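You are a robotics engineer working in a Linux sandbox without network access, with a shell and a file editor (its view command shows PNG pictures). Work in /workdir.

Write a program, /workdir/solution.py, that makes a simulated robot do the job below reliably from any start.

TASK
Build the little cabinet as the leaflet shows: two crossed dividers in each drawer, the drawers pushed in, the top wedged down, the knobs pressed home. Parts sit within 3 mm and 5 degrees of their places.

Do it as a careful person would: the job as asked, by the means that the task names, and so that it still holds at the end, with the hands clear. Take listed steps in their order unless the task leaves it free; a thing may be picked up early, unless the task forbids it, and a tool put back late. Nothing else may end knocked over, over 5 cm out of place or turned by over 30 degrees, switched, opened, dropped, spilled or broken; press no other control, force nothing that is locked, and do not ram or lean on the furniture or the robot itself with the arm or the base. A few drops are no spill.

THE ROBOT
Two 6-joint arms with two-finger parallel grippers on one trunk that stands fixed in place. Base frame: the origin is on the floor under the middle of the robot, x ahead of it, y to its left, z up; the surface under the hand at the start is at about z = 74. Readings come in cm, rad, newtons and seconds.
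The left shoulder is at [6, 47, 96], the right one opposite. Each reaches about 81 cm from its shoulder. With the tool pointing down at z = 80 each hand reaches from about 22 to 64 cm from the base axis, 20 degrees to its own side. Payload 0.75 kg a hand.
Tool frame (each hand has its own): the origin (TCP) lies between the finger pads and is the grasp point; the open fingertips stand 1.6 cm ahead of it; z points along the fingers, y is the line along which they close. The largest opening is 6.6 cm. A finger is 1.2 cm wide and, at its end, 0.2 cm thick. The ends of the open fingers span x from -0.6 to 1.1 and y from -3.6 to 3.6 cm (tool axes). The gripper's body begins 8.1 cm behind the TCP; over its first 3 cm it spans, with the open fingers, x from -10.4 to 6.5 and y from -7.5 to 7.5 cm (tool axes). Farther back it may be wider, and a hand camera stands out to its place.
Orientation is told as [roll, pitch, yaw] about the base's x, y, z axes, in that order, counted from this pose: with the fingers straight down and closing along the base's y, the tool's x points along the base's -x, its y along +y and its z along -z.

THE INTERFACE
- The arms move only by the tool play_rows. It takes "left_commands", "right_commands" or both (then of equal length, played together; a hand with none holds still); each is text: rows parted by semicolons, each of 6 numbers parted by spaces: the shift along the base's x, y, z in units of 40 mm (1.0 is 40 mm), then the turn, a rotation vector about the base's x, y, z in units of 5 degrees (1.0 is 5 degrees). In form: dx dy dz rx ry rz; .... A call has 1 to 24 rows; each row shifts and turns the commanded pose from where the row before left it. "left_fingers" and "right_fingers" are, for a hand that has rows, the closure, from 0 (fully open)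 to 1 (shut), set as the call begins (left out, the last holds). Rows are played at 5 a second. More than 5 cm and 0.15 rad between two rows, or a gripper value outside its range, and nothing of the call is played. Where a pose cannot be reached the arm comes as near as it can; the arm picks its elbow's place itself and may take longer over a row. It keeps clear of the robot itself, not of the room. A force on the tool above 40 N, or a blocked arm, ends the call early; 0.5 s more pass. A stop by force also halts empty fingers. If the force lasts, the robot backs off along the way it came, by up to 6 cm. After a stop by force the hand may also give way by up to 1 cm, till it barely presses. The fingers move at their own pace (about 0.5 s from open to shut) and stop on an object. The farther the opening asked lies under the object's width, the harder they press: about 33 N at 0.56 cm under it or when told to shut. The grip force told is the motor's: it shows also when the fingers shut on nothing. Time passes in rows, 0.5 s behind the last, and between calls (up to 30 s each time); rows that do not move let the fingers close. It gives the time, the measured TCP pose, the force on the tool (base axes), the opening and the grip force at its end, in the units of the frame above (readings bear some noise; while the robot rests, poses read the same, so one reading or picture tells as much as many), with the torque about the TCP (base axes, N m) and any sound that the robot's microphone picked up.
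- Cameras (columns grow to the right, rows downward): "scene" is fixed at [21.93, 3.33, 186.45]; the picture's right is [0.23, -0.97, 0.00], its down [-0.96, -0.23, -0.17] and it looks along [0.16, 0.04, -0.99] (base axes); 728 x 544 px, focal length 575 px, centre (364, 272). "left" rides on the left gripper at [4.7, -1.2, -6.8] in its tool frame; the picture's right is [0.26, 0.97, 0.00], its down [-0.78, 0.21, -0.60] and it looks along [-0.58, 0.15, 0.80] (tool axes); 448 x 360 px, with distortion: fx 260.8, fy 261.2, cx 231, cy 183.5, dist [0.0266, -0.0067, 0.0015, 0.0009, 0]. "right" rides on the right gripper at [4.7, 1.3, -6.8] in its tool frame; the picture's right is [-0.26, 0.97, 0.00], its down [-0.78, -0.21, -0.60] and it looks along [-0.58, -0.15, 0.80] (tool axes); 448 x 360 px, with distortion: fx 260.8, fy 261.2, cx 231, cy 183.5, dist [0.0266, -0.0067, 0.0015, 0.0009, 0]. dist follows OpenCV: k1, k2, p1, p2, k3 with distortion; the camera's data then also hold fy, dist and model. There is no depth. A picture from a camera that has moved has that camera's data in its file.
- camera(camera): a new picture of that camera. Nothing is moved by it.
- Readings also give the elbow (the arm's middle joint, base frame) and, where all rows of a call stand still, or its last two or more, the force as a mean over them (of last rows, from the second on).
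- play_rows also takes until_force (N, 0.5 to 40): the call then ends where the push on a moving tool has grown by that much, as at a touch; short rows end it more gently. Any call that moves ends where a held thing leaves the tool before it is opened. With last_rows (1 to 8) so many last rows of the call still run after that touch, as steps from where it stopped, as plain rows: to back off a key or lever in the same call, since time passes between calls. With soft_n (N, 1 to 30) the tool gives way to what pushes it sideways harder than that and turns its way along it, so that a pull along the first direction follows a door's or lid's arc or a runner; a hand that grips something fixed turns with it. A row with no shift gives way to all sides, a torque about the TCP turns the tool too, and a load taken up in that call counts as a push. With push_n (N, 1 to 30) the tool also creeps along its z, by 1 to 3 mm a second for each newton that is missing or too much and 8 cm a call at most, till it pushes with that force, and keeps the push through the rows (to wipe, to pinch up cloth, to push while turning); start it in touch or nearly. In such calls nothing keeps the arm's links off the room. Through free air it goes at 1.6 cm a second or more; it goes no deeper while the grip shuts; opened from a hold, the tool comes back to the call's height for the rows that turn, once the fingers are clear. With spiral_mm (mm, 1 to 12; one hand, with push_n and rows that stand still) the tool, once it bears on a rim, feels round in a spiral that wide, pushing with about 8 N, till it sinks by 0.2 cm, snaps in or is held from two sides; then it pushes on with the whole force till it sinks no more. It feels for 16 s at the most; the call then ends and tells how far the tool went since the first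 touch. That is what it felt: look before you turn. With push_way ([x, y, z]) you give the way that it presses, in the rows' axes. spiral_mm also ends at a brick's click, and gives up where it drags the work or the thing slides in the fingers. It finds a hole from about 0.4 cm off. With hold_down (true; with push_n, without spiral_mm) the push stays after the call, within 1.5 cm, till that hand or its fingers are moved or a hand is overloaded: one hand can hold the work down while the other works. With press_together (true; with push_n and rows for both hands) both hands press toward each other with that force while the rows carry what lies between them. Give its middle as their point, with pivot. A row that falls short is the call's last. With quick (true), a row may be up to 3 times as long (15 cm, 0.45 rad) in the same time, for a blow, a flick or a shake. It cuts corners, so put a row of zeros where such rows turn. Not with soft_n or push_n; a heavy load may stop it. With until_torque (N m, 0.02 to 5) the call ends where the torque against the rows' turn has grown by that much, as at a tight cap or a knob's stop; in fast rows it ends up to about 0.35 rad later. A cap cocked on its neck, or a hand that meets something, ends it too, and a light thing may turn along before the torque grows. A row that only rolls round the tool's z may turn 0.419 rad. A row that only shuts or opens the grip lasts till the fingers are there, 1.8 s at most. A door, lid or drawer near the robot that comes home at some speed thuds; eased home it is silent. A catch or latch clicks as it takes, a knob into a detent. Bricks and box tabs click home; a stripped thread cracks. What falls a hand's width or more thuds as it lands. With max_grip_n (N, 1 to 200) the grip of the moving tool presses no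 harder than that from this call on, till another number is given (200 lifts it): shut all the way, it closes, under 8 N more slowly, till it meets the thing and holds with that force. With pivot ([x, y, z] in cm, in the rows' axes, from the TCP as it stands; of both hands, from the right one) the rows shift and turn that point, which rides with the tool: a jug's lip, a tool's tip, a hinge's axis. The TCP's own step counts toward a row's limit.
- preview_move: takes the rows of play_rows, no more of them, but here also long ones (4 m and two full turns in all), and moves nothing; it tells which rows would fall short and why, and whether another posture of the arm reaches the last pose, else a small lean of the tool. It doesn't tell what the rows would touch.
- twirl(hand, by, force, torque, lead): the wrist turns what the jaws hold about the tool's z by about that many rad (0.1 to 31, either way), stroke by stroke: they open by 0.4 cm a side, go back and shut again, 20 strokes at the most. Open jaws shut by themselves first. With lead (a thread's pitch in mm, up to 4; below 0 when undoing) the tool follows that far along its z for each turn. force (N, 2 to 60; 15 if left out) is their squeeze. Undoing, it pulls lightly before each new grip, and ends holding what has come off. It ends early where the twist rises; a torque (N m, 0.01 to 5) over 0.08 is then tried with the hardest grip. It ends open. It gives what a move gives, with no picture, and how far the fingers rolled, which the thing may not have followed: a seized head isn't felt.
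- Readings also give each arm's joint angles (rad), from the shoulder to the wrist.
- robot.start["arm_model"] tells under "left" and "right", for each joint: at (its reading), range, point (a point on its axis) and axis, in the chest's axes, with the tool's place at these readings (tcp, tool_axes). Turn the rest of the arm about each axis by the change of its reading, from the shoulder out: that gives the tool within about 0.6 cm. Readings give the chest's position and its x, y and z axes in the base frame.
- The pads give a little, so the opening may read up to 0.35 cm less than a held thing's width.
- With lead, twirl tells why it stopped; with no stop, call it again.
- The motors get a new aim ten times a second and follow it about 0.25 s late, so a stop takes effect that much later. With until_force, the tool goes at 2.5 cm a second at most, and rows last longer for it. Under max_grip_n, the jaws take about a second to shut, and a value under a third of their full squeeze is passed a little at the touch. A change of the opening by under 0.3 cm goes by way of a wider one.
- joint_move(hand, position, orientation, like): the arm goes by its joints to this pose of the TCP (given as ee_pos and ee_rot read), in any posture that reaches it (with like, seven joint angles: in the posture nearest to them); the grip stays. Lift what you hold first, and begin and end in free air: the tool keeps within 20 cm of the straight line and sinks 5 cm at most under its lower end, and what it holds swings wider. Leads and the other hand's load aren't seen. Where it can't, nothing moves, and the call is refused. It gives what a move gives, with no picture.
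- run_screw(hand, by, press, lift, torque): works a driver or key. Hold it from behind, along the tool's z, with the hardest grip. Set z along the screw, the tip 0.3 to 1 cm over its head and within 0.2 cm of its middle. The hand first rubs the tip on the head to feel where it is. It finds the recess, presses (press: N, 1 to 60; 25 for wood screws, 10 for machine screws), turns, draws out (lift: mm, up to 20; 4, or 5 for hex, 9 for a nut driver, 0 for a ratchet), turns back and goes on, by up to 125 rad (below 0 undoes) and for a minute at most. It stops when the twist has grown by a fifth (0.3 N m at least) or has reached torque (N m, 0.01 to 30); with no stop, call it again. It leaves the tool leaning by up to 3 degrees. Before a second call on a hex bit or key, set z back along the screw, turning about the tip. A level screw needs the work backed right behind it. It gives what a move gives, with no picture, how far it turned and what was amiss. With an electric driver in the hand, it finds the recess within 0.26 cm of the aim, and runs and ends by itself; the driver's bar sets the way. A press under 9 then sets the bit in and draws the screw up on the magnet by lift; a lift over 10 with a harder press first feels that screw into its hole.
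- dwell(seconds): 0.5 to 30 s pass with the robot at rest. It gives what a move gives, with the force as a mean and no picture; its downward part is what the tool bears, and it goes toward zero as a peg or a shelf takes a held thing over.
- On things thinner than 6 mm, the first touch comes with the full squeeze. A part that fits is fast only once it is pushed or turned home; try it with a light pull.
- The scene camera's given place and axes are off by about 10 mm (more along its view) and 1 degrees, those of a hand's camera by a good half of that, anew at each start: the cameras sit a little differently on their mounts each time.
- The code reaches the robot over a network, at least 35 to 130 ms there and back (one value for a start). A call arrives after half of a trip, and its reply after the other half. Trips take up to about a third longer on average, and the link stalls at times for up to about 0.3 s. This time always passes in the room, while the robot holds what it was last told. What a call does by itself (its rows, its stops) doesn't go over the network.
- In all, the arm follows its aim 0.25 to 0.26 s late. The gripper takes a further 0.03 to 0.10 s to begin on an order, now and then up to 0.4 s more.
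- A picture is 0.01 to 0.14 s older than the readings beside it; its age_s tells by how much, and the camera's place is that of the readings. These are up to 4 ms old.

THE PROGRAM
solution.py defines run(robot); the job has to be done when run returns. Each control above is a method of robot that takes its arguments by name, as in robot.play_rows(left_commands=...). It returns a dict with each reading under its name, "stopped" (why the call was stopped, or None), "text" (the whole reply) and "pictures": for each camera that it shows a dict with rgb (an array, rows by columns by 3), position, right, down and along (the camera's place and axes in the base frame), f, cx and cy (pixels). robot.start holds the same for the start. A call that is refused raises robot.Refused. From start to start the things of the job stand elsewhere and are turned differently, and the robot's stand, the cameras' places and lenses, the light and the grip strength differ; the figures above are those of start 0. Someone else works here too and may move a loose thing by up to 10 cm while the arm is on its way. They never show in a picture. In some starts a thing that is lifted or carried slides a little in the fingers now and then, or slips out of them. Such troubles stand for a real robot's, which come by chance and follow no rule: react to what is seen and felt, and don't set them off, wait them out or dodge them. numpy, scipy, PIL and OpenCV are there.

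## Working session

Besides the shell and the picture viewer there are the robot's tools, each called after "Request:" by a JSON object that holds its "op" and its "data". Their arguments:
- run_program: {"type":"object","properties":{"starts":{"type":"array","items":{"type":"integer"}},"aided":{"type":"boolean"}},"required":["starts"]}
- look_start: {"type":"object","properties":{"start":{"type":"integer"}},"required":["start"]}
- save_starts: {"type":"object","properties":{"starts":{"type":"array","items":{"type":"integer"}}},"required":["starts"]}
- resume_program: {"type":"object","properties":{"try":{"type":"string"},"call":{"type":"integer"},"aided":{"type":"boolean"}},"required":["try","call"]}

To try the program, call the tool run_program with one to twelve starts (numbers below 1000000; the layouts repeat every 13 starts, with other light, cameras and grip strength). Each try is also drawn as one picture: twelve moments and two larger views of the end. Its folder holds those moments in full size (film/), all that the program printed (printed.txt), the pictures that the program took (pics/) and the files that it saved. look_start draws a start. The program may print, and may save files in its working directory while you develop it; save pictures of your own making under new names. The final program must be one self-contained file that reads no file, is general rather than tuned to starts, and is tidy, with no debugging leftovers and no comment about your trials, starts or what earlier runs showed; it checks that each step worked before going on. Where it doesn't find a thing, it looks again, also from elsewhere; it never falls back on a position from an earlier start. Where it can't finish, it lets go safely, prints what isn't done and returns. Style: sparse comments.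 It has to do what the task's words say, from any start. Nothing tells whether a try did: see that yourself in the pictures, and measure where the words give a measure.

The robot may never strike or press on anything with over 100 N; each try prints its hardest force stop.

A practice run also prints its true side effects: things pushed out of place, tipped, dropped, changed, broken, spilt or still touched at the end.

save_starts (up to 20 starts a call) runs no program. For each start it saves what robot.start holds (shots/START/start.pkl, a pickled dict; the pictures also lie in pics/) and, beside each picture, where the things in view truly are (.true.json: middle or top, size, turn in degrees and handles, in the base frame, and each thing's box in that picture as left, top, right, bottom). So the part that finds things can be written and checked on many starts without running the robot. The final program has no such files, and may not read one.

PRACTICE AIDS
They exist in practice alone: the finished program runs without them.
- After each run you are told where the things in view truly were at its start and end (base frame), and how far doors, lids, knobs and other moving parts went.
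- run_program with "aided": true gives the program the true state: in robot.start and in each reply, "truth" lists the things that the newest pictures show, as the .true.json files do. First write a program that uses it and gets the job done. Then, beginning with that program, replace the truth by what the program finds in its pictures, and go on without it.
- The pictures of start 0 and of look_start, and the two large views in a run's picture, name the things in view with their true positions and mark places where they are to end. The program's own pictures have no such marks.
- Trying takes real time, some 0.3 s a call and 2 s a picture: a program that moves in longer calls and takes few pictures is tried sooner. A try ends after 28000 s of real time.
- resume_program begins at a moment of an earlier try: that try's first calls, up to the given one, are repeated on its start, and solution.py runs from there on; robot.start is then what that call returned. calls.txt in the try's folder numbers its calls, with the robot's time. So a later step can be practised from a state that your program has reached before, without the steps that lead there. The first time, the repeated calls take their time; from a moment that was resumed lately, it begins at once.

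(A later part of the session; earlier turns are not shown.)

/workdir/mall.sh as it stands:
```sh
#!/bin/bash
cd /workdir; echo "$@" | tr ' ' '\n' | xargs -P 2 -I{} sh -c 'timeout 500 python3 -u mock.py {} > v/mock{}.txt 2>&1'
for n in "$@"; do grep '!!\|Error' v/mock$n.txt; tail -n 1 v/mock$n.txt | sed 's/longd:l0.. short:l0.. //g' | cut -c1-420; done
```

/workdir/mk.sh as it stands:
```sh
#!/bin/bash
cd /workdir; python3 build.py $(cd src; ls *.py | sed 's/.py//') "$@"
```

```bash
cd /workdir; cat src/l_press.py src/m_job.py src/n_run.py; cat x_dev.py x3.py x4.py
```

```text
class Press(Hands):
    """Presses the knobs home while the other hand holds the cabinet down."""

    @contextlib.contextmanager
    def held_down(self, arm, way):
        """Keeps the cabinet from sliding or tipping; gives the arm's commanded posture for a push along the way."""
        top, other = self.the(TOP), self.other(arm)
        ahead = other.joints(moved(other.tool.T, (0.5 if other.held else 2) * way))
        pressing = other.command(ahead, 0, min(SNAP_FORCE, other.strength(ahead, way)) * way)

        def answer(push):
            return -HOLD_DOWN * EZ - COUNTER * push * way

        def crowding(q):
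            """The robot also stops two hands whose commanded poses would meet."""
            gaps = 0
            for own, others in ((q, ahead), (arm.command(q, 0, answer(SNAP_FORCE)), pressing)):
                with other.imagined(others):
                    gaps += least_gap(*arm.cloud([own], 0), other.body, False)[0]
            return 2 * FAR - gaps + self.rng.uniform(0, 0.5)
        points = [vec(-3.7, y * np.sign(SHOULDER[arm.side][1]), TOP_THICKNESS) for y in (1, 3.5)]
        plan = self.plan_push(top, Seat(top.local, top.parent), points, [arm], 1.15 * answer(SNAP_FORCE), crowding)
        if plan is None:
            raise Trouble("no hand can hold the cabinet down")
        self.face(top, -EZ, plan, False)
        self.touch(top, -EZ, plan)
        q = arm.q
        try:
            self.play({arm: [arm.command(q, 0, share * answer(0)) for share in (0.2, 0.4, 0.6, 0.8, 1, 1)]})
            yield lambda push: arm.command(q, 0, answer(push))
        finally:
            self.withdraw(arm, -EZ)

    def bear(self, arm, thing, way, bracing):
        """Presses ever harder, as far as the arm can, till the thing snaps home."""
        start, aside, snaps, other = arm.tool.T, np.zeros(3), self.snaps, self.other(arm)

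        def strayed():
            return apply(arm.tool.T, FINGER_TIP) - apply(start, FINGER_TIP)

        def in_line():
            return arm.joints(moved(start, way * np.clip(strayed() @ way, 0, 0.6)))
        try:
            for force in np.linspace(5, min(SNAP_FORCE, 1.05 * arm.strength(arm.q, way)), 8):
                aside -= 4 * (strayed() - way * (strayed() @ way))
                self.play({arm: [arm.command(in_line(), 0, force * way + aside)] * 2, other: [bracing(force)] * 2})
                if self.snaps > snaps or norm(strayed()) > 1.1:
                    break
            self.play({arm: [arm.command(arm.q, 0)] * 3, other: [bracing(0)] * 3})
            if arm.held:
                self.follow(arm, [in_line()] * 2, force=2 * way)
        finally:
            self.unsure(self.the(FOOT), 0.1, 0.01)
            if self.snaps > snaps:
                self.fast.add(thing)

    def lean(self, arm, seat, beside):
        """Lays the knob's peg lightly against the drawer; tells where the joints' readings then put the fingertips."""
        self.dip(arm, seat, beside, 0.3)
        self.follow(arm, [arm.joints(self.carrying(arm, seat.short_by(seat.depth - 0.3, beside)))] * 4, force=4 * seat.way)
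        return arm.read_tip()

    def work_in(self, arm, seat, eyes, short):
        """A peg sinks too little into its hole for that to be seen, so its depth is felt from the drawer's front."""
        if not seat.tight:
            return super().work_in(arm, seat, eyes, short)
        self.slide(arm, self.carrying(arm, seat.short_by(seat.depth + 0.6, 0.9 * EY)), 0.5)
        self.seated(seat.parent, seat.parent.seat)
        front = self.lean(arm, seat, 0.9 * EY)
        self.review(arm, seat, eyes)
        self.slide(arm, moved(arm.tool.T, -0.5 * seat.way), 0.5)
        seat.drifts.clear()

        def enters(beside):
            sunk = (self.lean(arm, seat, beside) - front) @ seat.way > 0.13
            if not sunk:
                self.review(arm, seat, eyes)
            return sunk
        self.peck(arm, seat, enters)
        # A peg that has gone in must not be pulled at, whatever ends the pressing.
        with contextlib.suppress(Trouble), self.held_down(self.other(arm), seat.way) as bracing:
            self.bear(arm, arm.held, seat.way, bracing)
        if (arm.read_tip() - front) @ seat.way < 0.3:
            raise Trouble("the knob does not enter")

    def plan_press(self, knob, seat):
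        return self.plan_push(knob, seat, [KNOB_HEAD], self.arms, SNAP_FORCE * seat.way)

    def press(self, knob, seat):
        """Presses a knob home with the shut fingers."""
        if any(arm.adrift for arm in self.arms):
            self.recover(False)
        plan = self.plan_press(knob, seat)
        if plan is None:
            raise Trouble("no hand reaches the knob to press it")
        arm = plan.arm
        self.face(knob, seat.own_way, plan)
        with self.held_down(self.other(arm), seat.way) as bracing:
            self.touch(knob, seat.own_way, plan)
            try:
                self.bear(arm, knob, seat.way, bracing)
            finally:
                self.withdraw(arm, seat.way)
        if knob not in self.fast:
            raise Trouble("the knob does not snap home")
        self.seated(knob, seat)
        self.confirm([knob], arm)
BUILDING_ROOM = Shape([((-7, 8), (-10.1, 10.1), (-2.2, 17)), ((-18, 0), (-7.5, 7.5), (-0.6, 13))])
SURROUNDINGS = Shape(pieces=BUILDING_ROOM.pieces + [box_corners((-9, 24), (-17, 17), (-2.2, 3))])


def side_seat(foot, sign):
    return Seat(pose((0, sign * SIDE_Y, 0)), foot, TENON_DEPTH, box_corners((-3, 3), (0,), (-TENON_DEPTH,)))


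def back_seat(foot):
    return Seat(pose((GROOVE_X, 0, 0)), foot, SIDE_HEIGHT, (7 * EY, -7 * EY), shorts=(0.0, 0.7, 1.4, 2.1, 2.8))


def divider_seat(drawer, shape):
    return Seat(flat(CROSSING_X, 0, DRAWER_FLOOR, QUARTER * (shape is SHORT_DIVIDER)), drawer, DRAWER_HEIGHT - DRAWER_FLOOR,
                (shape.low * EY, shape.high * EY))


def drawer_seat(foot, level):
    return Seat(pose((-0.55, 0, RUNNER_TOPS[level])), foot, 9.9, box_corners((DRAWER_HALF,), (-6.5, 6.5), (1.8,)), EX,
                (0, 0, 0.25 if level == 2 else 0.1), (0.0, 2.0, 3.0, 3.7, 4.3, 5.0))


def top_seat(foot):
    return Seat(pose((0, 0, SIDE_HEIGHT)), foot, TENON_TOP - SIDE_HEIGHT, (SIDE_Y * EY, -SIDE_Y * EY))


def wedge_seat(foot, sign):
    return Seat(flat(0, sign * (SIDE_Y + 0.3), SIDE_HEIGHT + TOP_THICKNESS, -sign * QUARTER), foot, 2.6, [(2.3, 0, 0.4)], EX,
                (0, 0, 0.15), (0.0, 1.2))


def knob_seat(drawer):
    return Seat(pose((-DRAWER_HALF, 0, HOLE_HEIGHT)), drawer, PEG_LENGTH, [PEG_LENGTH * EX], EX, wobble=0.06, tight=True)


class Job(Press):
    """The leaflet's steps."""

    def begin(self):
        self.find_mounts()
        for arm in self.arms:
            self.place_joints(arm, PARKED[arm.side])
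        view = self.view()
        self.find_large_parts(view)
        self.map_table(view)
        self.find_arm_errors()
        self.look(None)
        self.map_table(self.views[0])
        self.note_small_parts(self.views[0])

    def sites(self):
        """Poses of the foot at which the large things leave room to build, the likeliest first, each with a cost."""
        foot = self.the(FOOT)
        places = np.array(list(itertools.product(range(40, 53), range(-6, 17), range(-20, 21, 10))))
        poses = [flat(x, y, TABLE + FOOT_HEIGHT, yaw * DEG) for x, y, yaw in places]
        things = self.obstacles([foot])
        gaps = self.gaps_at(BUILDING_ROOM, poses, [thing for thing in things if thing.shape not in RESTS])
        crowding = 3 * np.exp(-np.abs(gaps) / 0.8) + 2 * (self.gaps_at(BUILDING_ROOM, poses, things) < 0.3)
        odds = crowding + (((places - (45, 3, -5)) / (5, 10, 20)) ** 2).sum(1) + self.rng.uniform(size=len(places))
        return [(poses[k], crowding[k]) for k in np.argsort(odds) if gaps[k] > 0.3]

    def carcass(self, site):
        """The large parts in their order, each with its seat."""
        foot = self.the(FOOT)
        return [(foot, Seat(site)), *[(self.the(SIDES[sign]), side_seat(foot, sign)) for sign in (1, -1)],
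                (self.the(BACK), back_seat(foot)),
                *[(drawer, drawer_seat(foot, level)) for level, drawer in enumerate(self.all_of(DRAWER))],
                (self.the(TOP), top_seat(foot))]

    def later_cost(self, site, thing):
        """What it would cost to mount a wedge or a knob from where it lies, once the large parts stand at a site."""
        seat = knob_seat(self.all_of(DRAWER)[1]) if thing.shape is KNOB else wedge_seat(self.the(FOOT), 1)
        with contextlib.ExitStack() as built:
            for large, place in self.carcass(site):
                built.enter_context(imagined((large, place.T, place.parent)))
            return self.cost_of(thing, self.placings(thing, seat))

    def effort(self, site):
        """What the building would cost with the foot at a site."""
        foot, drawers = self.the(FOOT), self.all_of(DRAWER)
        knobs = [thing for thing in self.things + self.spots if thing.shape is KNOB] + [part(KNOB)] * 3
        steps = [*self.carcass(site), *[(part(WEDGE), wedge_seat(foot, sign)) for sign in (1, -1)],
                 (knobs[0], knob_seat(drawers[0])), (knobs[1], knob_seat(drawers[2]))]
        total = 0
        with contextlib.ExitStack() as built:
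            for thing, seat in steps:
                placings = self.placings(thing, seat)
                plan = self.plan(thing, placings)
                cost = cheapest(placings.bounds, placings.surcharge)[1] + 3
                if plan is None and (cost == math.inf or thing.shape in (FOOT, *SIDES.values())):
                    return math.inf
                total += min(cost, plan.cost) if plan else cost
                built.enter_context(imagined((thing, seat.T, seat.parent)))
            press = self.plan_press(knobs[0], knob_seat(drawers[0]))
        return total + 2 * press.cost if press else math.inf

    def choose_site(self):
        rated = []
        for site, crowding in self.sites()[:80]:
            with imagined(*[(thing, moved(thing.T, -50 * EZ), None) for thing in self.in_the_way(site, RESTS)]):
                cost = self.effort(site) + crowding
            if cost < math.inf:
                rated.append((cost, site))
            if len(rated) == 8:
                break
        if not rated:
            raise Trouble("there is no room to build")
        return min(rated, key=lambda entry: entry[0])[1]

    def in_the_way(self, site, shapes, room=BUILDING_ROOM):
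        return [thing for thing in self.things + self.spots if thing.parent is None and thing.shape in shapes
                and self.gaps_at(thing.shape, [thing.T], [Frame(site, None, room)])[0] < 0.2]

    def clear(self, site):
        """Moves the small parts that lie in the way, or that no hand could take once the cabinet stands."""
        near = apply(site, (-14, 0, 0))[:2]
        for thing in self.in_the_way(site, RESTS, SURROUNDINGS):
            thing = self.identify(thing) if thing in self.spots else thing
            later = functools.partial(self.later_cost, site, thing)
            if thing and (thing in self.in_the_way(site, RESTS) or later() == math.inf):
                if not self.relocate(thing, near, later, [Frame(site, None, BUILDING_ROOM)]):
                    self.relocate(thing, near, avoid=[Frame(site, None, SURROUNDINGS)])
        for thing in self.in_the_way(site, RESTS):
            raise Trouble(f"a {thing.name} is in the way")

    def part_for(self, shape, seat):
        """The part that is in the seat or in a hand; else the loose one that is easiest to bring there."""
        for thing in self.all_of(shape):
            if seat.has(thing) or self.holder(thing):
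                return thing
        if shape in RESTS:
            self.find_small_part(shape)
        loose = [thing for thing in self.all_of(shape) if thing.parent is None or thing.parent.shape is DIVIDER_RACK]
        blocking = self.in_the_way(self.the(FOOT).T, [shape])
        return min(loose, key=lambda thing: (thing not in blocking, self.cost_of(thing, self.placings(thing, seat)), -thing.place[0]))

    def set_foot(self):
        foot = self.the(FOOT)
        if not self.holder(foot):
            for arm in self.arms:
                if arm.held:
                    self.put_back(arm)
            self.site = self.choose_site()
            self.clear(self.site)
            self.fetch(foot, Seat(self.site))
        self.lay_down(self.holder(foot), self.site)

    def set_side(self, sign):
        self.mount(self.the(SIDES[sign]), side_seat(self.the(FOOT), sign))

    def set_back(self):
        self.mount(self.the(BACK), back_seat(self.the(FOOT)))

    def set_divider(self, drawer, shape):
        if self.holder(drawer):
            self.put_back(self.holder(drawer))
        seat = divider_seat(drawer, shape)
        divider = self.part_for(shape, seat)

        def effort():
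            cost = max(self.cost_of(one, self.placings(one, divider_seat(drawer, one.shape))) for one in both)
            return cost if cost < 2 else math.inf
        both = [one for one in (divider, self.part_for(SHORT_DIVIDER, divider_seat(drawer, SHORT_DIVIDER)))
                if one.root.shape is DIVIDER_RACK and tilt_of(one.T) < 0.3]
        if divider in both and effort() == math.inf:
            self.relocate(drawer, drawer.place[:2], effort, [Frame(self.the(FOOT).T, None, BUILDING_ROOM)])
        self.mount(divider, seat)

    def set_drawer(self, level):
        seat = drawer_seat(self.the(FOOT), level)
        drawer = self.part_for(DRAWER, seat)
        self.mount(drawer, seat)
        if norm(drawer.place - seat.place) > 0.2:
            knobs = [knob for knob in self.all_of(KNOB) if knob.parent is drawer]
            self.push(drawer, seat, apply(knobs[0].local, KNOB_HEAD) if knobs else vec(-DRAWER_HALF, 0, 2.95))

    def set_top(self):
        self.mount(self.the(TOP), top_seat(self.the(FOOT)))

    def set_wedge(self, sign):
        seat = wedge_seat(self.the(FOOT), sign)
        wedge = self.part_for(WEDGE, seat)
        self.mount(wedge, seat)
        if norm(wedge.place - seat.place) > 0.3:
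            self.push(wedge, seat, vec(-2.3, 0, 0.65), 1.5)

    def set_knob(self, level):
        seat = knob_seat(sorted(self.all_of(DRAWER), key=lambda drawer: drawer.place[2])[level])
        knob = self.part_for(KNOB, seat)
        self.mount(knob, seat)
        if knob not in self.fast:
            self.press(knob, seat)

    def look_over(self):
        """Looks at all that is loose in the finished cabinet, and pushes home what has crept."""
        for level in range(3):
            self.set_drawer(level)
        for sign in (1, -1):
            self.set_wedge(sign)

    def leave(self):
        """Puts down what the hands hold and takes them out of the way."""
        for arm in self.arms:
            with contextlib.suppress(Trouble):
                if arm.held and self.holds(arm):
                    self.put_back(arm)
            with contextlib.suppress(Trouble):
                self.park(arm)

    def steps(self):
        """What is to be done, in order: a name, the method and its arguments."""
        drawers, levels = sorted(self.all_of(DRAWER), key=lambda drawer: drawer.place[0]), ("bottom", "middle", "top")
        return ([("foot", self.set_foot)] + [(NAMES[SIDES[sign]], self.set_side, sign) for sign in (1, -1)]
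                + [("back", self.set_back)]
                + [(f"{NAMES[shape]} {k + 1}", self.set_divider, drawer, shape)
                   for k, drawer in enumerate(drawers) for shape in (LONG_DIVIDER, SHORT_DIVIDER)]
                + [(f"{name} drawer", self.set_drawer, k) for k, name in enumerate(levels)] + [("top", self.set_top)]
                + [("left wedge", self.set_wedge, 1), ("right wedge", self.set_wedge, -1)]
                + [(f"{name} knob", self.set_knob, k) for k, name in enumerate(levels)] + [("last check", self.look_over)])
def prepared(robot):
    """A job that knows where the parts are."""
    for tries_left in (2, 1, 0):
        job = Job(robot)
        try:
            job.begin()
            return job
        except Trouble:
            job.leave()
            if not tries_left:
                raise


def run(robot):
    try:
        job = prepared(robot)
    except Trouble as trouble:
        print(f"Nothing is built, because {trouble}.")
        return
    steps = job.steps()
    try:
        while steps:
            job.attempt(*steps[0][1:])
            del steps[0]
        print("The cabinet is built.")
    except Trouble as trouble:
        print(f"Not done, because {trouble}:", ", ".join(name for name, *_ in steps))
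    job.leave()
import pickle, os, sys, time, traceback, io, json
np.set_printoptions(precision=2, suppress=True, linewidth=200)
_G = globals()
def _names():
    N = {}
    for k, v in list(_G.items()):
        if isinstance(v, Shape) or (isinstance(v, type) and v.__module__ == Shape.__module__): N.setdefault(id(v), k)
    for k in ('SIDES', 'FINGERS'):
        for s in (1, -1): N[id(_G[k][s])] = f'{k}[{s}]'
    return N
def save_state(obj, f, robot=None):
    N = _names()
    class P(pickle.Pickler):
        def persistent_id(self, o):
            if o is robot and o is not None: return 'ROBOT'
            return N.get(id(o))
    with open(f, 'wb') as h: P(h, 4).dump(obj)
def load_state(f, robot=None):
    class U(pickle.Unpickler):
        def persistent_load(self, k): return robot if k == 'ROBOT' else eval(k, _G)
    j = U(open(f, 'rb')).load()
    for a in j.arms: a.__dict__.setdefault('trail', []); a.__dict__.setdefault('adrift', False); a.__dict__.setdefault('angles', None); a.__dict__.setdefault('force', np.zeros(3))
    F = j.all_of(FOOT)
    for t in j.things + j.spots + j.fixtures:
        if 'seat' not in t.__dict__:
            t.seat = None
            if t.parent in F and t.shape is DRAWER: t.seat = drawer_seat(F[0], int(round(t.local[2, 3] / 4.6)))
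            elif t.parent in F and t.shape is WEDGE: t.seat = wedge_seat(F[0], int(np.sign(t.local[1, 3])))
            elif t.parent and t.root in F: t.seat = Seat(t.local, t.parent)
    for t in j.things:
        if t.seat: t.seat.__dict__.setdefault('wobble', 0.06 if t.seat.tight else 0.012); t.seat.__dict__.setdefault('drifts', [])
    j.__dict__.setdefault('snaps', 0); j.__dict__.setdefault('fallen', {}); j.__dict__.setdefault('fast', set())
    return j
def _vget(self):
    d = dict(self.__dict__); d.pop('image'); d['_maps'] = {}; return d
def _vset(self, d):
    self.__dict__.update(d)
    self.image = cv2.GaussianBlur(self.rgb.astype(np.float32), (0, 0), 0.7)
    self.image *= 110 / max(50.0, float(np.percentile(self.image, 65)))
View.__getstate__, View.__setstate__ = _vget, _vset
def overlay(v, things, sc=1.4, step=4):
    im = cv2.resize(np.ascontiguousarray(v.rgb[:, :, ::-1]), None, fx=sc, fy=sc, interpolation=cv2.INTER_CUBIC)
    o = Outline(v, things, things, (), step)
    for p in (o.pixels + 0.5) * sc - 0.5: cv2.circle(im, (int(p[0] * 16), int(p[1] * 16)), 9, (255, 0, 0), -1, cv2.LINE_AA, 4)
    return im[::-1, ::-1].copy() if v.size[0] < 500 else im
def log(*a):
    with open('log.txt', 'a') as f: print(*a, file=f)
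def start_number():
    try: return int(os.getcwd().split('start')[-1].split('/')[0].split('_')[0])
    except Exception: return None
_why = ['']
def _tinit(self, text): _why[0] = text; Exception.__init__(self, text)
Trouble.__init__ = _tinit
class Dev(Job):
    n = 0; looked = 0; calls = 0; t = 0.0; last = {}
    def take(self, reply):
        self.calls += 1; self.t = reply['time']; self.last = {k: v for k, v in reply.items() if k not in ('pictures', 'arm_model')}
        txt = reply.get('text', '')
        if reply.get('stopped') or any(w in txt.lower() for w in ('sound', 'click', 'thud', 'heard')):
            log('   !!', self.calls - 1, reply.get('stopped'), [l[:120] for l in txt.splitlines() if not l.startswith(('left', 'right', 'chest', 'time', 'stop'))])
        return super().take(reply)
    def view(self, arm=None):
        self.calls += 1
        robot = self.robot; dev = self
        class Spy:
            def camera(s, camera):
                r = robot.camera(camera=camera); dev.truth = r.get('truth') or []; return r
        self.robot = Spy()
        try: return super().view(arm)
        finally: self.robot = robot
    truth = []
    def true_of(self, x):
        key = x.name.split()[-1]; key = {'drawer': 'drawer box'}.get(key, key)
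        c = [t for t in self.truth if t['name'].endswith(key) and norm(vec(*t['centre']) - middle_of(x)) < 3 and (x.shape not in (LONG_DIVIDER, SHORT_DIVIDER) or t['name'] == x.name)]
        return min(c, key=lambda t: norm(vec(*t['centre']) - middle_of(x))) if c else None
    def versus(self, x, ref):
        t, r = self.true_of(x), ref and self.true_of(ref)
        if not t: return ''
        off = vec(*t['centre']) - middle_of(x) - ((vec(*r['centre']) - middle_of(ref)) * (1, 1, 0) if r else 0)
        z = apply(x.T, x.shape.corners)[:, 2]
        return 'TRUE-bel mm %s%s z %s/%s tilt %s' % (np.round(10 * off @ x.T[:3, :3]).astype(int), '' if r else '*', t['foot_top_z'], np.round([z.min(), z.max()], 1), t.get('tilt'))
    def say(self, *a): log('%5.0f c%-4d' % (self.t, self.calls - 1), *a)
    def learn(self, views, near=False):
        self.n += 1; t = time.process_time(); self.looked = self.calls
        keep = getattr(self, 'views', None); self.views = views
        save_state(self, f'k{self.n:03d}.pkl', self.robot)
        before = {x: x.T for x in self.things}
        m = super().learn(views, near)
        for k, v in enumerate(views):
            im = overlay(v, self.things); cv2.putText(im, f'{self.n} t={self.t:.0f}', (5, 18), 0, 0.5, (0, 255, 255), 1)
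            cv2.imwrite(f'o{self.n:03d}{"abc"[k]}.jpg', im)
        who = ''.join('L' if v.frame is self.left.camera else 'R' if v.frame is self.right.camera else 'S' for v in views)
        self.say(f' look {self.n}{who} {time.process_time() - t:.1f}s', ' '.join('%s %.2f(%.1f)' % (x.name.replace(' ', '_')[:8], s, 10 * np.linalg.norm(
            apply(x.T, x.shape.corners) - apply(before[x], x.shape.corners), axis=1).max()) for x, s in m.items() if s < 0.5 or np.abs(x.T - before[x]).max() > 0.035))
        return m
    def force(self, arm): return np.array(self.last[arm.side + '_ft_force'])
    def lag(self, arm, seat):
        s, b = super().lag(arm, seat)
        if getattr(self, 'lastlag', None) != (self.calls, self.n): self.say('   lag %.2f/%.1f' % (s, seat.depth), 'beside', np.round(10 * b, 1), 'deg', np.round(rotvec((inv(seat.T) @ arm.held.T)[:3, :3]) / DEG, 1), 'F', self.force(arm), self.versus(arm.held, seat.parent) if self.looked == self.calls else '')
        self.lastlag = (self.calls, self.n)
        return s, b
    def grasp(self, thing, plan):
        T = thing.T @ plan.like @ plan.grip.T
        self.say('GRASP', thing.name, plan.arm.side, 'cost %.2f lean %.0f short %.1f' % (plan.cost, math.acos(min(1, -T[2, 2])) / DEG, plan.short), 'tip', apply(plan.grip.T, FINGER_TIP), 'z', plan.grip.T[:3, 2], 'x', plan.grip.T[:3, 0])
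        super().grasp(thing, plan)
        D = thing.local @ plan.grip.T @ pose(FINGER_TIP)
        self.say('  closed gap', plan.arm.gap, 'grip', self.last[plan.arm.side + '_gripper_force'], 'off mm', 10 * (D[:3, 3] - FINGER_TIP))
    def face(self, thing, way, plan, *a):
        T = thing.T @ plan.grip.T
        self.say('FACE', thing.name, plan.arm.side, 'cost %.2f' % plan.cost, 'tip', apply(plan.grip.T, FINGER_TIP), 'z', plan.grip.T[:3, 2], 'x', plan.grip.T[:3, 0], 'strength %.0f' % plan.arm.strength(plan.arm.joints(T), thing.T[:3, :3] @ way))
        super().face(thing, way, plan, *a)
    def lean(self, arm, seat, beside):
        p = super().lean(arm, seat, beside)
        if beside[1] > 0.8: self.front = p
        self.say('   lean', np.round(10 * beside, 1), 'sunk %.2f' % ((p - self.front) @ seat.way), 'F', self.force(arm)); self.lag(arm, seat)
        return p
    bearing = None
    def bear(self, arm, thing, way, *a):
        self.bearing = apply(arm.tool.T, FINGER_TIP); self.say('BEAR', arm.side, 'strength %.1f' % arm.strength(arm.q, way))
        try: return super().bear(arm, thing, way, *a)
        finally: self.bearing = None
    def play(self, aims, gap=None):
        super().play(aims, gap); arm = next(iter(aims))
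        if self.bearing is not None:
            self.say('   bear F', self.force(arm), 'moved', apply(arm.tool.T, FINGER_TIP) - self.bearing, 'other', self.force(self.other(arm)))
            if self.truth and self.spy:
                self.view(arm); self.say('      ', [(t['name'][-4:], t['centre']) for t in self.truth if t['name'] in ('drawer knob', 'cabinet foot', 'tusk wedge') and norm(vec(*t['centre'][:2]) - self.the(FOOT).place[:2]) < 12])
    spy = False
    def find_in_hand(self, arm):
        r = super().find_in_hand(arm)
        D = arm.held.local @ arm.plan.grip.T @ pose(FINGER_TIP)
        self.say('   in hand%s mm' % (' SLID' if r > 0.35 else ''), 10 * (D[:3, 3] - FINGER_TIP), 'deg', rotvec(D[:3, :3]) / DEG, 'gap', arm.gap, arm.held.name, self.versus(arm.held, None))
        return r
    def choose_site(self):
        t = time.process_time(); T = super().choose_site(); self.say('SITE', T[:2, 3], round(yaw_of(T) / DEG), '%.0fs' % (time.process_time() - t)); return T
    def release(self, arm, *a):
        if not self.holds(arm): self.say('SLIPPED OUT', arm.held.name, arm.gap)
        super().release(arm, *a)
    def recover(self, afresh):
        self.say('RECOVER', afresh, self.why, [a.gap for a in self.arms]); print('(%s)' % self.why, end=' ')
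        self.nrec += 1
        if self.nrec > self.maxrec: raise RuntimeError('too many')
        super().recover(afresh)
    nrec = 0; maxrec = 12
    @property
    def why(self): return _why[0]
    def step(self, name, f, *a):
        t = self.t; self.say('=====', name); self.nrec = max(0, self.nrec - 2)
        try:
            r = f(*a) if name == 'begin' else self.attempt(f, *a); print(name, '%.0f' % (self.t - t), end='; '); self.checkpoint(name); return True
        except Trouble as e:
            print(name, 'TROUBLE', e, end='; '); self.say('TROUBLE', e, [a.gap for a in self.arms]); return False
        except Exception:
            print(name, 'CRASH', traceback.format_exc()[-400:] if self.nrec <= self.maxrec else ''); log(traceback.format_exc()); return False
    def checkpoint(self, name):
        save_state(self, f'cp_{self.calls - 1:04d}_{name.replace(" ", "_")}.pkl', self.robot)
    def snap(self, arm, tag):
        v = self.view(arm); self.views = [v]; save_state(self, f's_{tag}.pkl', self.robot)
        cv2.imwrite(f's_{tag}.jpg', overlay(v, self.things))
NAMES_SHORT = 'foot sideL sideR back div0l div0s div1l div1s div2l div2s drawer0 drawer1 drawer2 top wedge1 wedge-1 knob0 knob1 knob2 check'.split()
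def dev_steps(j):
    if not hasattr(j, 'S'): j.S = [(f.__name__, a) for _, f, *a in j.steps()]
    return [(n, lambda f=f, a=a: getattr(j, f)(*a)) for n, (f, a) in zip(NAMES_SHORT, j.S)]
def run(robot):
    cfg = json.load(open('/workdir/cfg.json'))
    if cfg.get('resume'):
        j = load_state(cfg['resume'], robot); j.n = 500
    else:
        j = Dev(robot)
        if not j.step('begin', j.begin): return
    S = dev_steps(j); names = [n for n, _ in S]
    for name, f in S[names.index(cfg.get('first', 'foot')):names.index(cfg.get('last', 'check')) + 1]:
        if not j.step(name, f): break
    if cfg.get('last', 'check') == 'check': j.leave()
def run(robot):
    cfg = json.load(open('/workdir/cfg.json'))
    j = load_state(cfg['resume'], robot); j.n = 500
    if cfg.get('learn'):
        Job.learn(j, j.views); j.take(robot.start)
        for a in j.arms: a.aim = forward(a.side, a.command(a.q, 0))[0]
    exec(cfg['code'], dict(globals(), j=j, robot=robot))
```

```bash
cd /workdir; sed -n 150,300p src/h_bench.py; cat mock.py; cat dev.py
```

```text
    def obstacles(self, skip=()):
        return [thing for thing in self.things + self.spots + self.fixtures
                if not any(thing.rides_on(frame) for frame in skip)]

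    def clearance(self, arm, qs, gap=None, cargo=(), skip=(), alone=False):
        """The least distance of the arm from everything else, at each posture."""
        cloud, radii = arm.cloud(qs, arm.gap if gap is None else gap, cargo)
        gaps = least_gap(cloud, radii, self.obstacles([arm.tool, *skip]))
        return gaps if alone else np.minimum(gaps, least_gap(cloud, radii + 1.5, self.other(arm).body, False))

    def route(self, arm, goal, gap, margin=1.8, effort=7):
        """Postures that lead to the goal by straight runs of the joints; None if there is no way."""
        cargo, ends = self.cargo(arm), np.array([arm.q, goal])
        at_ends = np.minimum(self.clearance(arm, ends, gap, cargo) - 0.15, margin / 3)
        if at_ends[1] < -0.4:
            return None
        places = np.array([arm.pose_at(q)[:3, 3] for q in ends])
        upright = arm.held is not None and arm.held.shape is DRAWER

        def free(qs):
            poses = np.array([arm.pose_at(q) for q in qs])
            away = np.linalg.norm(poses[:, None, :3, 3] - places, axis=2)
            clear = self.clearance(arm, qs, gap, cargo) > np.minimum((at_ends + margin * away / 8).min(1), margin)
            return clear & ((poses @ arm.held.local)[:, 2, 2] > 0.85) if upright else clear

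        def passable(a, b):
            qs = np.linspace(a, b, 3 + int(rows_between(a, b) * 2.5))
            return all(free(qs[k::3]).all() for k in (1, 2, 0))

        def kept(qs):
            qs = [q for q in qs if q is not None and np.all(q > JOINT_LOW) and np.all(q < JOINT_HIGH)]
            return list(itertools.compress(qs, free(qs))) if qs else []

        def batches():
            yield []
            poses = [arm.pose_at(q) for q in ends]
            yield kept([arm.solve(moved(T, way)) for T in poses for way in (
                4 * EZ, 10 * EZ, 18 * EZ, vec(-3, 0, 4), vec(-4, 0, 16), -6 * T[:3, 2], -13 * T[:3, 2])]
                + [q - vec(0, lift, 0, 0, -lift * (q[4] < 1.6), 0) for q in ends for lift in (0.15, 0.35)])
            yield kept(arm.trail[-16:])
            for count in (10, 20, 30, 40):
                mixed = ends[0] + (ends[1] - ends[0]) * self.rng.uniform(size=(2 * count, 6))
                yield kept([arm.solve(moved(T, way)) for T in poses for way in self.rng.normal(5 * EZ, 4, (count // 2, 3))]
                           + list(self.rng.normal(mixed - vec(0, 0.35, 0, 0, 0, 0), vec(0.35, 0.3, 0.3, 0.2, 0.3, 0.2))))
        return shortest_path(ends, itertools.islice(batches(), effort), lambda a, b: rows_between(a, b) + 2, passable)

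    # Moving

    def order(self, control, **arguments):
        """Makes a move; after one that fails, the commanded poses are only known to be about where the arms are."""
        try:
            fault = self.take(control(**arguments))["stopped"]
        except self.robot.Refused as refusal:
            fault = str(refusal)
        if fault:
            for arm in self.arms:
                arm.aim, arm.bias, arm.adrift = forward(arm.side, arm.q)[0], np.zeros(6), True
            raise Trouble(f"a move failed: {fault}")

    def place_joints(self, arm, T):
        """Sets the commanded pose anew, wherever it was."""
        self.order(self.robot.joint_move, hand=arm.side, position=T[:3, 3].tolist(), orientation=to_rpy(T[:3, :3]),
                   like=arm.angles)
        arm.aim, arm.bias, arm.adrift = T, np.zeros(6), False

    def anchor(self):
        """In free air, makes the commanded poses known again."""
        for arm in self.arms:
            if arm.adrift:
                self.place_joints(arm, forward(arm.side, arm.command(arm.q, 0))[0])

    def rows(self, arm, aims):
        rows = []
        for q in aims:
            T = forward(arm.side, q)[0]
            shift, turn = between(arm.aim, T)
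            count = 1 + int(max(norm(shift) / 4.9, norm(turn) / 0.148))
            rows += [" ".join(f"{v / count:.6f}" for v in (*(shift / 4), *(turn / DEG / 5)))] * count
            arm.aim = T
        return rows

    def play(self, aims, gap=None):
        """Sends each of the arms through its commanded postures."""
        rows = {arm.side: self.rows(arm, qs) for arm, qs in aims.items()}
        count = max(map(len, rows.values()))
        fingers = {} if gap is None else {side + "_fingers": float(np.clip(1 - gap / OPEN, 0, 1)) for side in rows}
        for first in range(0, count, 24):
            commands = {side + "_commands": ";".join((own + ["0 0 0 0 0 0"] * (count - len(own)))[first:first + 24])
                        for side, own in rows.items()}
            self.order(self.robot.play_rows, **commands, **fingers)

    def follow(self, arm, qs, gap=None, force=(0, 0, 0)):
        """Runs through the postures, one a row, making up for sag and friction."""
        at, aims = arm.q, []
        for q in qs:
            sense = np.clip((q - at) / 0.002, -1, 1)
            at = np.where(np.abs(sense) == 1, q, at)
            aims.append(arm.command(q, sense, force))
        self.play({arm: aims}, gap)

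    def travel(self, arm, goal, gap=None, make_room=True):
        """Goes to a posture by a free way; the other arm makes room if it must."""
        if goal is None:
            raise Trouble(f"the {arm.side} arm cannot reach")
        path = self.route(arm, goal, gap, effort=2)
        if path is None and make_room:
            self.park(self.other(arm))
        path = path or self.route(arm, goal, gap, effort=5) or self.route(arm, goal, gap, 1.0)
        if path is None:
            raise Trouble(f"the {arm.side} arm finds no free way")
        self.run_along(arm, path, gap)

    def run_along(self, arm, path, gap=None):
        arm.trail += path[:-1]
        self.follow(arm, [a + (b - a) * share for a, b in zip(path, path[1:])
                          for share in eased(2 + int(1.3 * rows_between(a, b)))], gap)

    def park(self, arm):
        """Takes the arm out of the way; tells whether it moved."""
        goal = arm.solve(PARKED[arm.side])
        path = rows_between(arm.q, goal) > 1 and (self.route(arm, goal, None) or self.route(arm, goal, None, 1.0))
        if path:
            self.run_along(arm, path)
        return bool(path)

    def line(self, arm, start, end, step):
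        shift, turn = between(start, end)
        count = 1 + int(max(norm(shift), 15 * norm(turn)) / step)
        qs = [arm.joints(blend(start, end, (k + 1) / count)) for k in range(count)]
        if np.any(np.array(qs) < JOINT_LOW - 0.15) or np.any(np.array(qs) > JOINT_HIGH + 0.08):
            raise Trouble(f"the {arm.side} arm cannot reach")
        return qs

    def slide(self, arm, T, step=1.2, gap=None, force=(0, 0, 0)):
        """Moves the tool straight to a pose; the fingers go first."""
        self.follow(arm, [arm.q] * (0 if gap is None else 2) + self.line(arm, arm.tool.T, T, step), gap, force)

    def settle(self, arm, T, tolerance=0.1, point=FINGER_TIP, tries=3):
        """Corrects the tool in free air till a point on it is where it should be."""
        goal = arm.joints(T)
        for _ in range(tries):
            if norm(apply(T, point) - apply(arm.tool.T, point)) < tolerance:
                break
            moving = np.abs(goal - arm.q) > 0.002
            self.follow(arm, [goal])
            arm.bias += 0.3 * np.clip(goal - arm.q, -0.01, 0.01) * moving

    def rest(self, arm, gap=None, rows=2):
        """Stays where the arm is, without pressing, while the fingers move."""
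        self.follow(arm, [arm.q] * rows, gap)
exec(open('/workdir/dev.py').read())
KNOBS={0:[(50.6,-24),(36,-42.3),(40,13.2)],1:[(72.3,-22.4),(49,-30),(44,-42)],2:[(45,-23.5),(59.5,-33),(51.2,-41.8)],3:[(66.5,-10.5),(38.9,-38.7),(61,-31.8)],4:[(47.9,-33),(72,-30),(35,-37)],
 5:[(65,-19.7),(55.5,-22.6),(49.7,-24)],6:[(62,-38.2),(38,-40.7),(34,-48)],7:[(68.9,-32.7),(62.5,-41.5),(49,-48)],8:[(31.2,-51.8),(23.7,-3),(36.3,-46.8)],9:[(64.4,-28.6),(42.7,-33),(55,-40)],10:[(32.2,-40.2),(38,-43),(63,-15)],11:[(50,-24),(42,-33),(35,-34)],12:[(60,-24.8),(35,-32.2),(55,-35)]}
WEDGES={9:[(32.7,-47.8,5),(46.4,-49.4,9)]}
class FakeRobot:
    def __init__(s,n): s.start=start(n)
class Mock(Job):
    verbose=True
    def __init__(s,n):
        s.n=n;s.t=0;s.calls=0;s.pics=0;s.worst=9;s.trace=[]
        super().__init__(FakeRobot(n))
    def place_joints(s,arm,T):
        arm.q=inverse(arm.side,T);arm.refresh();s.t+=2
    def follow(s,arm,qs,gap=None,force=(0,0,0)):
        s.t+=0.2*len(qs)+0.6;s.calls+=1
        if gap is not None:
            arm.gap=gap if gap>0 else s._w
        arm.q=np.array(qs[-1]);arm.refresh()
    def play(s,aims,gap=None): s.t+=1
    def bear(s,arm,thing,way,*a):
        if arm.held: s.slide(arm,moved(arm.tool.T,0.4*way))
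        s.trace.append(('F',arm.side[0],arm.strength(arm.q,way)))
        if arm.strength(arm.q,way)>20: s.fast.add(thing)
    def tell(s,what,thing,plan,T):
        if s.verbose: print('    %s %s %s cost %.2f lean %.0f short %.1f'%(what,thing.name,plan.arm.side,plan.cost,math.acos(min(1,-T[2,2]))/DEG,plan.short),'tip',apply(plan.grip.T,FINGER_TIP).round(1),'z',plan.grip.T[:3,2].round(1),'x',plan.grip.T[:3,0].round(1))
        s.trace.append((what+thing.name,plan.arm.side[0],plan.cost))
    def grasp(s,thing,plan):
        s._w=plan.grip.width;s.tell('',thing,plan,thing.T@plan.like@plan.grip.T)
        super().grasp(thing,plan);s._w=0
    def face(s,thing,way,plan,*a):
        super().face(thing,way,plan,*a)
        if plan: s.tell('push',thing,plan,thing.T@plan.grip.T)
        return plan
    def find_in_hand(s,arm): return 0
    def learn(s,views,near=False): return {t:1.0 for t in s.things}
    def lean(s,arm,seat,beside):
        p=super().lean(arm,seat,beside);return p-0.3*seat.way*(beside[1]>0.8)
    def look(s,*arms):
        s.pics+=len(arms);s.views=[];return {t:1.0 for t in s.things}
    def setup(s):
        for arm in s.arms: s.place_joints(arm,PARKED[arm.side])
        n=s.n;W=[]
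        for t in truth(n):
            x,y,z=t['centre'];a=(t['yaw']+90)*DEG;nm=t['name']
            M=None
            if nm=='cabinet foot': M=[part(FOOT)]
            if nm=='cabinet top': M=[part(TOP)]
            if nm=='drawer box': M=[part(DRAWER)]
            if nm=='tusk wedge': W.append((x,y,t['yaw']))
            if nm=='cabinet back':
                M=panel_rack();y+=6.2;a=0;s.add(part(KNOB_BLOCK,flat(x-15,y-16.5,74)),spread(0.1,0.01))
            if M:
                M[0].local=flat(x,y,0,a)@M[0].local
                for m in M: s.add(m,spread(0.1,0.01))
        for x,y,a in WEDGES.get(n,W): s.add(part(WEDGE,flat(x,y,74,(a+180)*DEG)),spread(0.1,0.01))
        for x,y in KNOBS[n]: s.add(part(KNOB,flat(x,y,0)@RESTS[KNOB][0]),spread(0.1,0.01))
        x,y,z=[t for t in truth(n) if t['name']=='long divider'][0]['centre']
        M=divider_rack();M[0].local=flat(x+11.22,y,74)
        for m in M: s.add(m,spread(0.1,0.01))
        R=s.the(PANEL_RACK).place;edge=R[0]-27.3
        s.table=(FIELD[...,0]>edge)&(FIELD[...,1]>-45)&(FIELD[...,0]<75)
        s.fixtures.append(Frame(np.eye(4),None,Shape(pieces=[[(x+0.25*r,y+R[1]+13.5,74+r) for x,y in((R[0]+19,7),(R[0]+19,50),(90,7),(90,50)) for r in(0,30)]])))
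if __name__=='__main__':
  Mock.verbose='-q' not in sys.argv
  for n in [int(a) for a in sys.argv[1:] if a.isdigit()]:
    m=Mock(n);m.setup();t00=time.time()
    for name,f in dev_steps(m):
        t=time.time();t0=m.t
        try: f()
        except Trouble as e: print('  !!',name,e);break
        if m.verbose: print('  ',name,'cpu %.1f sim %.0f'%(time.time()-t,m.t-t0))
    F=m.the(FOOT);print(n,'site',F.place[:2].round(0),round(yaw_of(F.T)/DEG),'sim %.0f cpu %.0f'%(m.t,time.time()-t00),' '.join('%s:%s%.1f'%(a.replace(' ','')[:5],b,c) for a,b,c in m.trace))
import pickle,json,glob,sys,os,time
import numpy as np
np.set_printoptions(precision=3,suppress=True,linewidth=170)
for _f in sorted(glob.glob('/workdir/src/*.py')):
    exec(compile(open(_f).read(),_f,'exec'))
def loadpic(f):
    f=f.replace('.png','')
    p=json.load(open(f+'.json'));p['rgb']=cv2.imread(f+'.png')[:,:,::-1].copy();return p
def start(s): return pickle.load(open(f'/workdir/shots/{s}/start.pkl','rb'))
def truth(s):
    seen={}
    for c in ['scene','left','right']:
        for t in json.load(open(f'/workdir/shots/{s}/pics/000_{c}.true.json'))['things']: seen[(t['name'],tuple(t['centre']))]=t
    return [seen[k] for k in sorted(seen)]
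def draw(v,shown,things=None,sc=1.4,step=4,col=(255,0,0)):
    im=cv2.resize(np.ascontiguousarray(v.rgb[:,:,::-1]),None,fx=sc,fy=sc,interpolation=cv2.INTER_CUBIC)
    o=Outline(v,shown,shown if things is None else things,(),step)
    for p in (o.pixels+0.5)*sc-0.5: cv2.circle(im,(int(p[0]*16),int(p[1]*16)),10,col,-1,cv2.LINE_AA,4)
    return im[::-1,::-1].copy() if v.size[0]<500 else im
def grid(ims,cols,out='/workdir/v/a.png'):
    ims=list(ims)
    while len(ims)%cols: ims.append(ims[0]*0)
    cv2.imwrite(out,np.vstack([np.hstack(ims[i:i+cols]) for i in range(0,len(ims),cols)]))
def label(im,t):
    cv2.putText(im,str(t),(5,18),0,0.5,(0,255,255),1);return im
def true_world(s):
    W=[];tr=truth(s)
    for t in tr:
        x,y,z=t['centre'];a=(t['yaw']+90)*DEG;n=t['name']
        if n=='cabinet foot': W.append(Frame(flat(x,y,76.2,a),None,FOOT,'foot'))
        if n=='cabinet top': W.append(Frame(flat(x,y,74,a),None,TOP,'top'))
        if n=='drawer box': W.append(Frame(flat(x,y,74,a),None,DRAWER,'drawer'))
        if n=='cabinet back':
            R=Frame(flat(x,y+6.2,74),None,PANEL_RACK,'rack');W.append(R)
            W+=[Frame(pose((0,6,2.2)),R,SIDES[1],'sideL'),Frame(pose((0,-1,2.2)),R,SIDES[-1],'sideR'),Frame(pose((0,-6.0,0.55),rot(EX*0.037)@rot(EZ*-math.pi/2)),R,BACK,'back')]
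    x,y,z=[t for t in tr if t['name']=='long divider'][0]['centre']
    R=Frame(flat(x+11.22,y,74),None,DIVIDER_RACK,'drack');W.append(R)
    W+=[Frame(pose((-11.22+4.5*i,0,0.6)),R,(LONG_DIVIDER,SHORT_DIVIDER)[i%2],'div') for i in range(6)]
    return W
def scatter(x,y,title='',w=300,h=220,c=None,yl=None,line=False):
    im=np.full((h,w,3),255,np.uint8);x=np.array(x,float);y=np.array(y,float)
    x0,x1=x.min(),x.max()+1e-9;y0,y1=yl or (y.min(),y.max()+1e-9)
    P=np.c_[10+(x-x0)/(x1-x0)*(w-20),h-20-(y-y0)/(y1-y0)*(h-40)].astype(int)
    col=np.zeros((len(x),3)) if c is None else cv2.applyColorMap((255*(np.array(c,float)-np.min(c))/(np.ptp(np.array(c,float))+1e-9)).astype(np.uint8)[:,None],cv2.COLORMAP_JET)[:,0]
    for p,k in zip(P,col): cv2.circle(im,tuple(map(int,p)),2,tuple(map(int,k)),-1)
    if line: cv2.polylines(im,[P.astype(np.int32)],False,(0,0,0))
    cv2.putText(im,f'{title} y[{y0:.3g},{y1:.3g}]',(3,12),0,0.4,(0,0,200),1);cv2.putText(im,f'x[{x0:.3g},{x1:.3g}]',(3,h-4),0,0.4,(0,0,200),1)
    cv2.rectangle(im,(0,0),(w-1,h-1),(150,150,150));return im
exec(open('/workdir/x_dev.py').read())
def crop(v,p,half=30,sc=10,things=(),gamma=0.55,step=1.5):
    c=np.round(v.project(np.array(p,float))).astype(int)
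    M=np.array([[sc,0,(half-c[0]+0.5)*sc-0.5],[0,sc,(half-c[1]+0.5)*sc-0.5]],float)
    im=cv2.warpAffine(np.ascontiguousarray(v.rgb[:,:,::-1]),M,(int(2*half*sc),)*2,flags=cv2.INTER_CUBIC)
    im=(255*(im/255.)**gamma).astype(np.uint8)
    if things:
        o=Outline(v,things,things,(),step)
        for q in o.pixels@M[:,:2].T+M[:,2]: cv2.circle(im,(int(q[0]*16),int(q[1]*16)),16,(255,0,0),-1,cv2.LINE_AA,4)
    return im[::-1,::-1].copy()
```

```bash
cd /workdir; ./mk.sh x_dev.py x3.py; time ./mall.sh 2 4 5 6
```

```text
2898 lines
2 site [44.  7.] 0 sim 907 cpu 90 wedge:l3.0 foot:l1.2 lefts:l1.8 right:r0.7 back:r2.2 back:l1.1 longd:l1.2 short:l1.1 drawe:l2.9 pushd:l1.0 drawe:l1.6 pushd:l0.7 drawe:l0.5 top:r1.0 wedge:l2.0 wedge:r2.4 wedge:r1.7 knob:r2.9 pusht:l4.1 F:r16.7 pushk:l1.2 pusht:r5.6 F:l23.3 knob:r2.5 pusht:l6.9 F:r15.4 pushk:l1.0 pusht:r6.1 F:l23.3 knob:r2.0 pusht:l4.6 F:r16.5 pushk:l1.0 pusht:r6.2 F:l23.3
4 site [42.  8.] 0 sim 877 cpu 74 wedge:l7.4 foot:l1.2 lefts:l1.8 right:r0.6 back:r2.2 back:l0.7 longd:l1.0 short:l0.9 drawe:l2.9 pushd:l2.0 drawe:l1.6 pushd:l0.9 drawe:l0.5 top:r0.9 wedge:l1.7 wedge:r1.9 knob:r3.0 pusht:l4.0 F:r16.4 pushk:l1.2 pusht:r4.9 F:l23.9 knob:r2.6 pusht:l0.7 F:r16.0 pushk:l1.0 pusht:r5.6 F:l23.9 knob:r2.5 pusht:l4.3 F:r15.9 pushk:l0.9 pusht:r5.9 F:l23.9
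5 site [42.  8.] 0 sim 951 cpu 97 wedge:l2.4 foot:l1.2 lefts:l1.8 right:r0.6 back:r2.2 back:l0.7 longd:l1.0 short:l0.9 drawe:l2.9 pushd:l2.0 drawe:l1.6 pushd:l0.8 drawe:l0.5 top:r1.0 wedge:l1.6 wedge:r9.4 wedge:r1.6 knob:r3.1 pusht:l4.0 F:r16.4 pushk:l1.2 pusht:r5.0 F:l23.9 knob:r3.1 pusht:l0.7 F:r16.0 pushk:l1.1 pusht:r5.8 F:l23.9 knob:r2.3 pusht:l4.2 F:r15.9 pushk:l0.9 pusht:r5.7 F:l23.9
6 site [45.  2.] 10 sim 868 cpu 91 foot:l1.4 lefts:r1.4 right:r0.6 back:r2.2 back:l1.6 longd:l1.1 short:l1.1 drawe:l3.3 pushd:l0.9 drawe:l2.0 pushd:l0.8 drawe:l1.6 drawe:r0.6 top:r0.9 wedge:r1.7 wedge:l1.7 wedge:r1.9 wedge:r1.7 knob:r1.6 pusht:l5.2 F:r22.5 knob:r1.2 pusht:l6.5 F:r22.0 knob:r1.0 pusht:l4.7 F:r22.5
real	3m3.030s
user	5m46.538s
sys	0m3.793s
```

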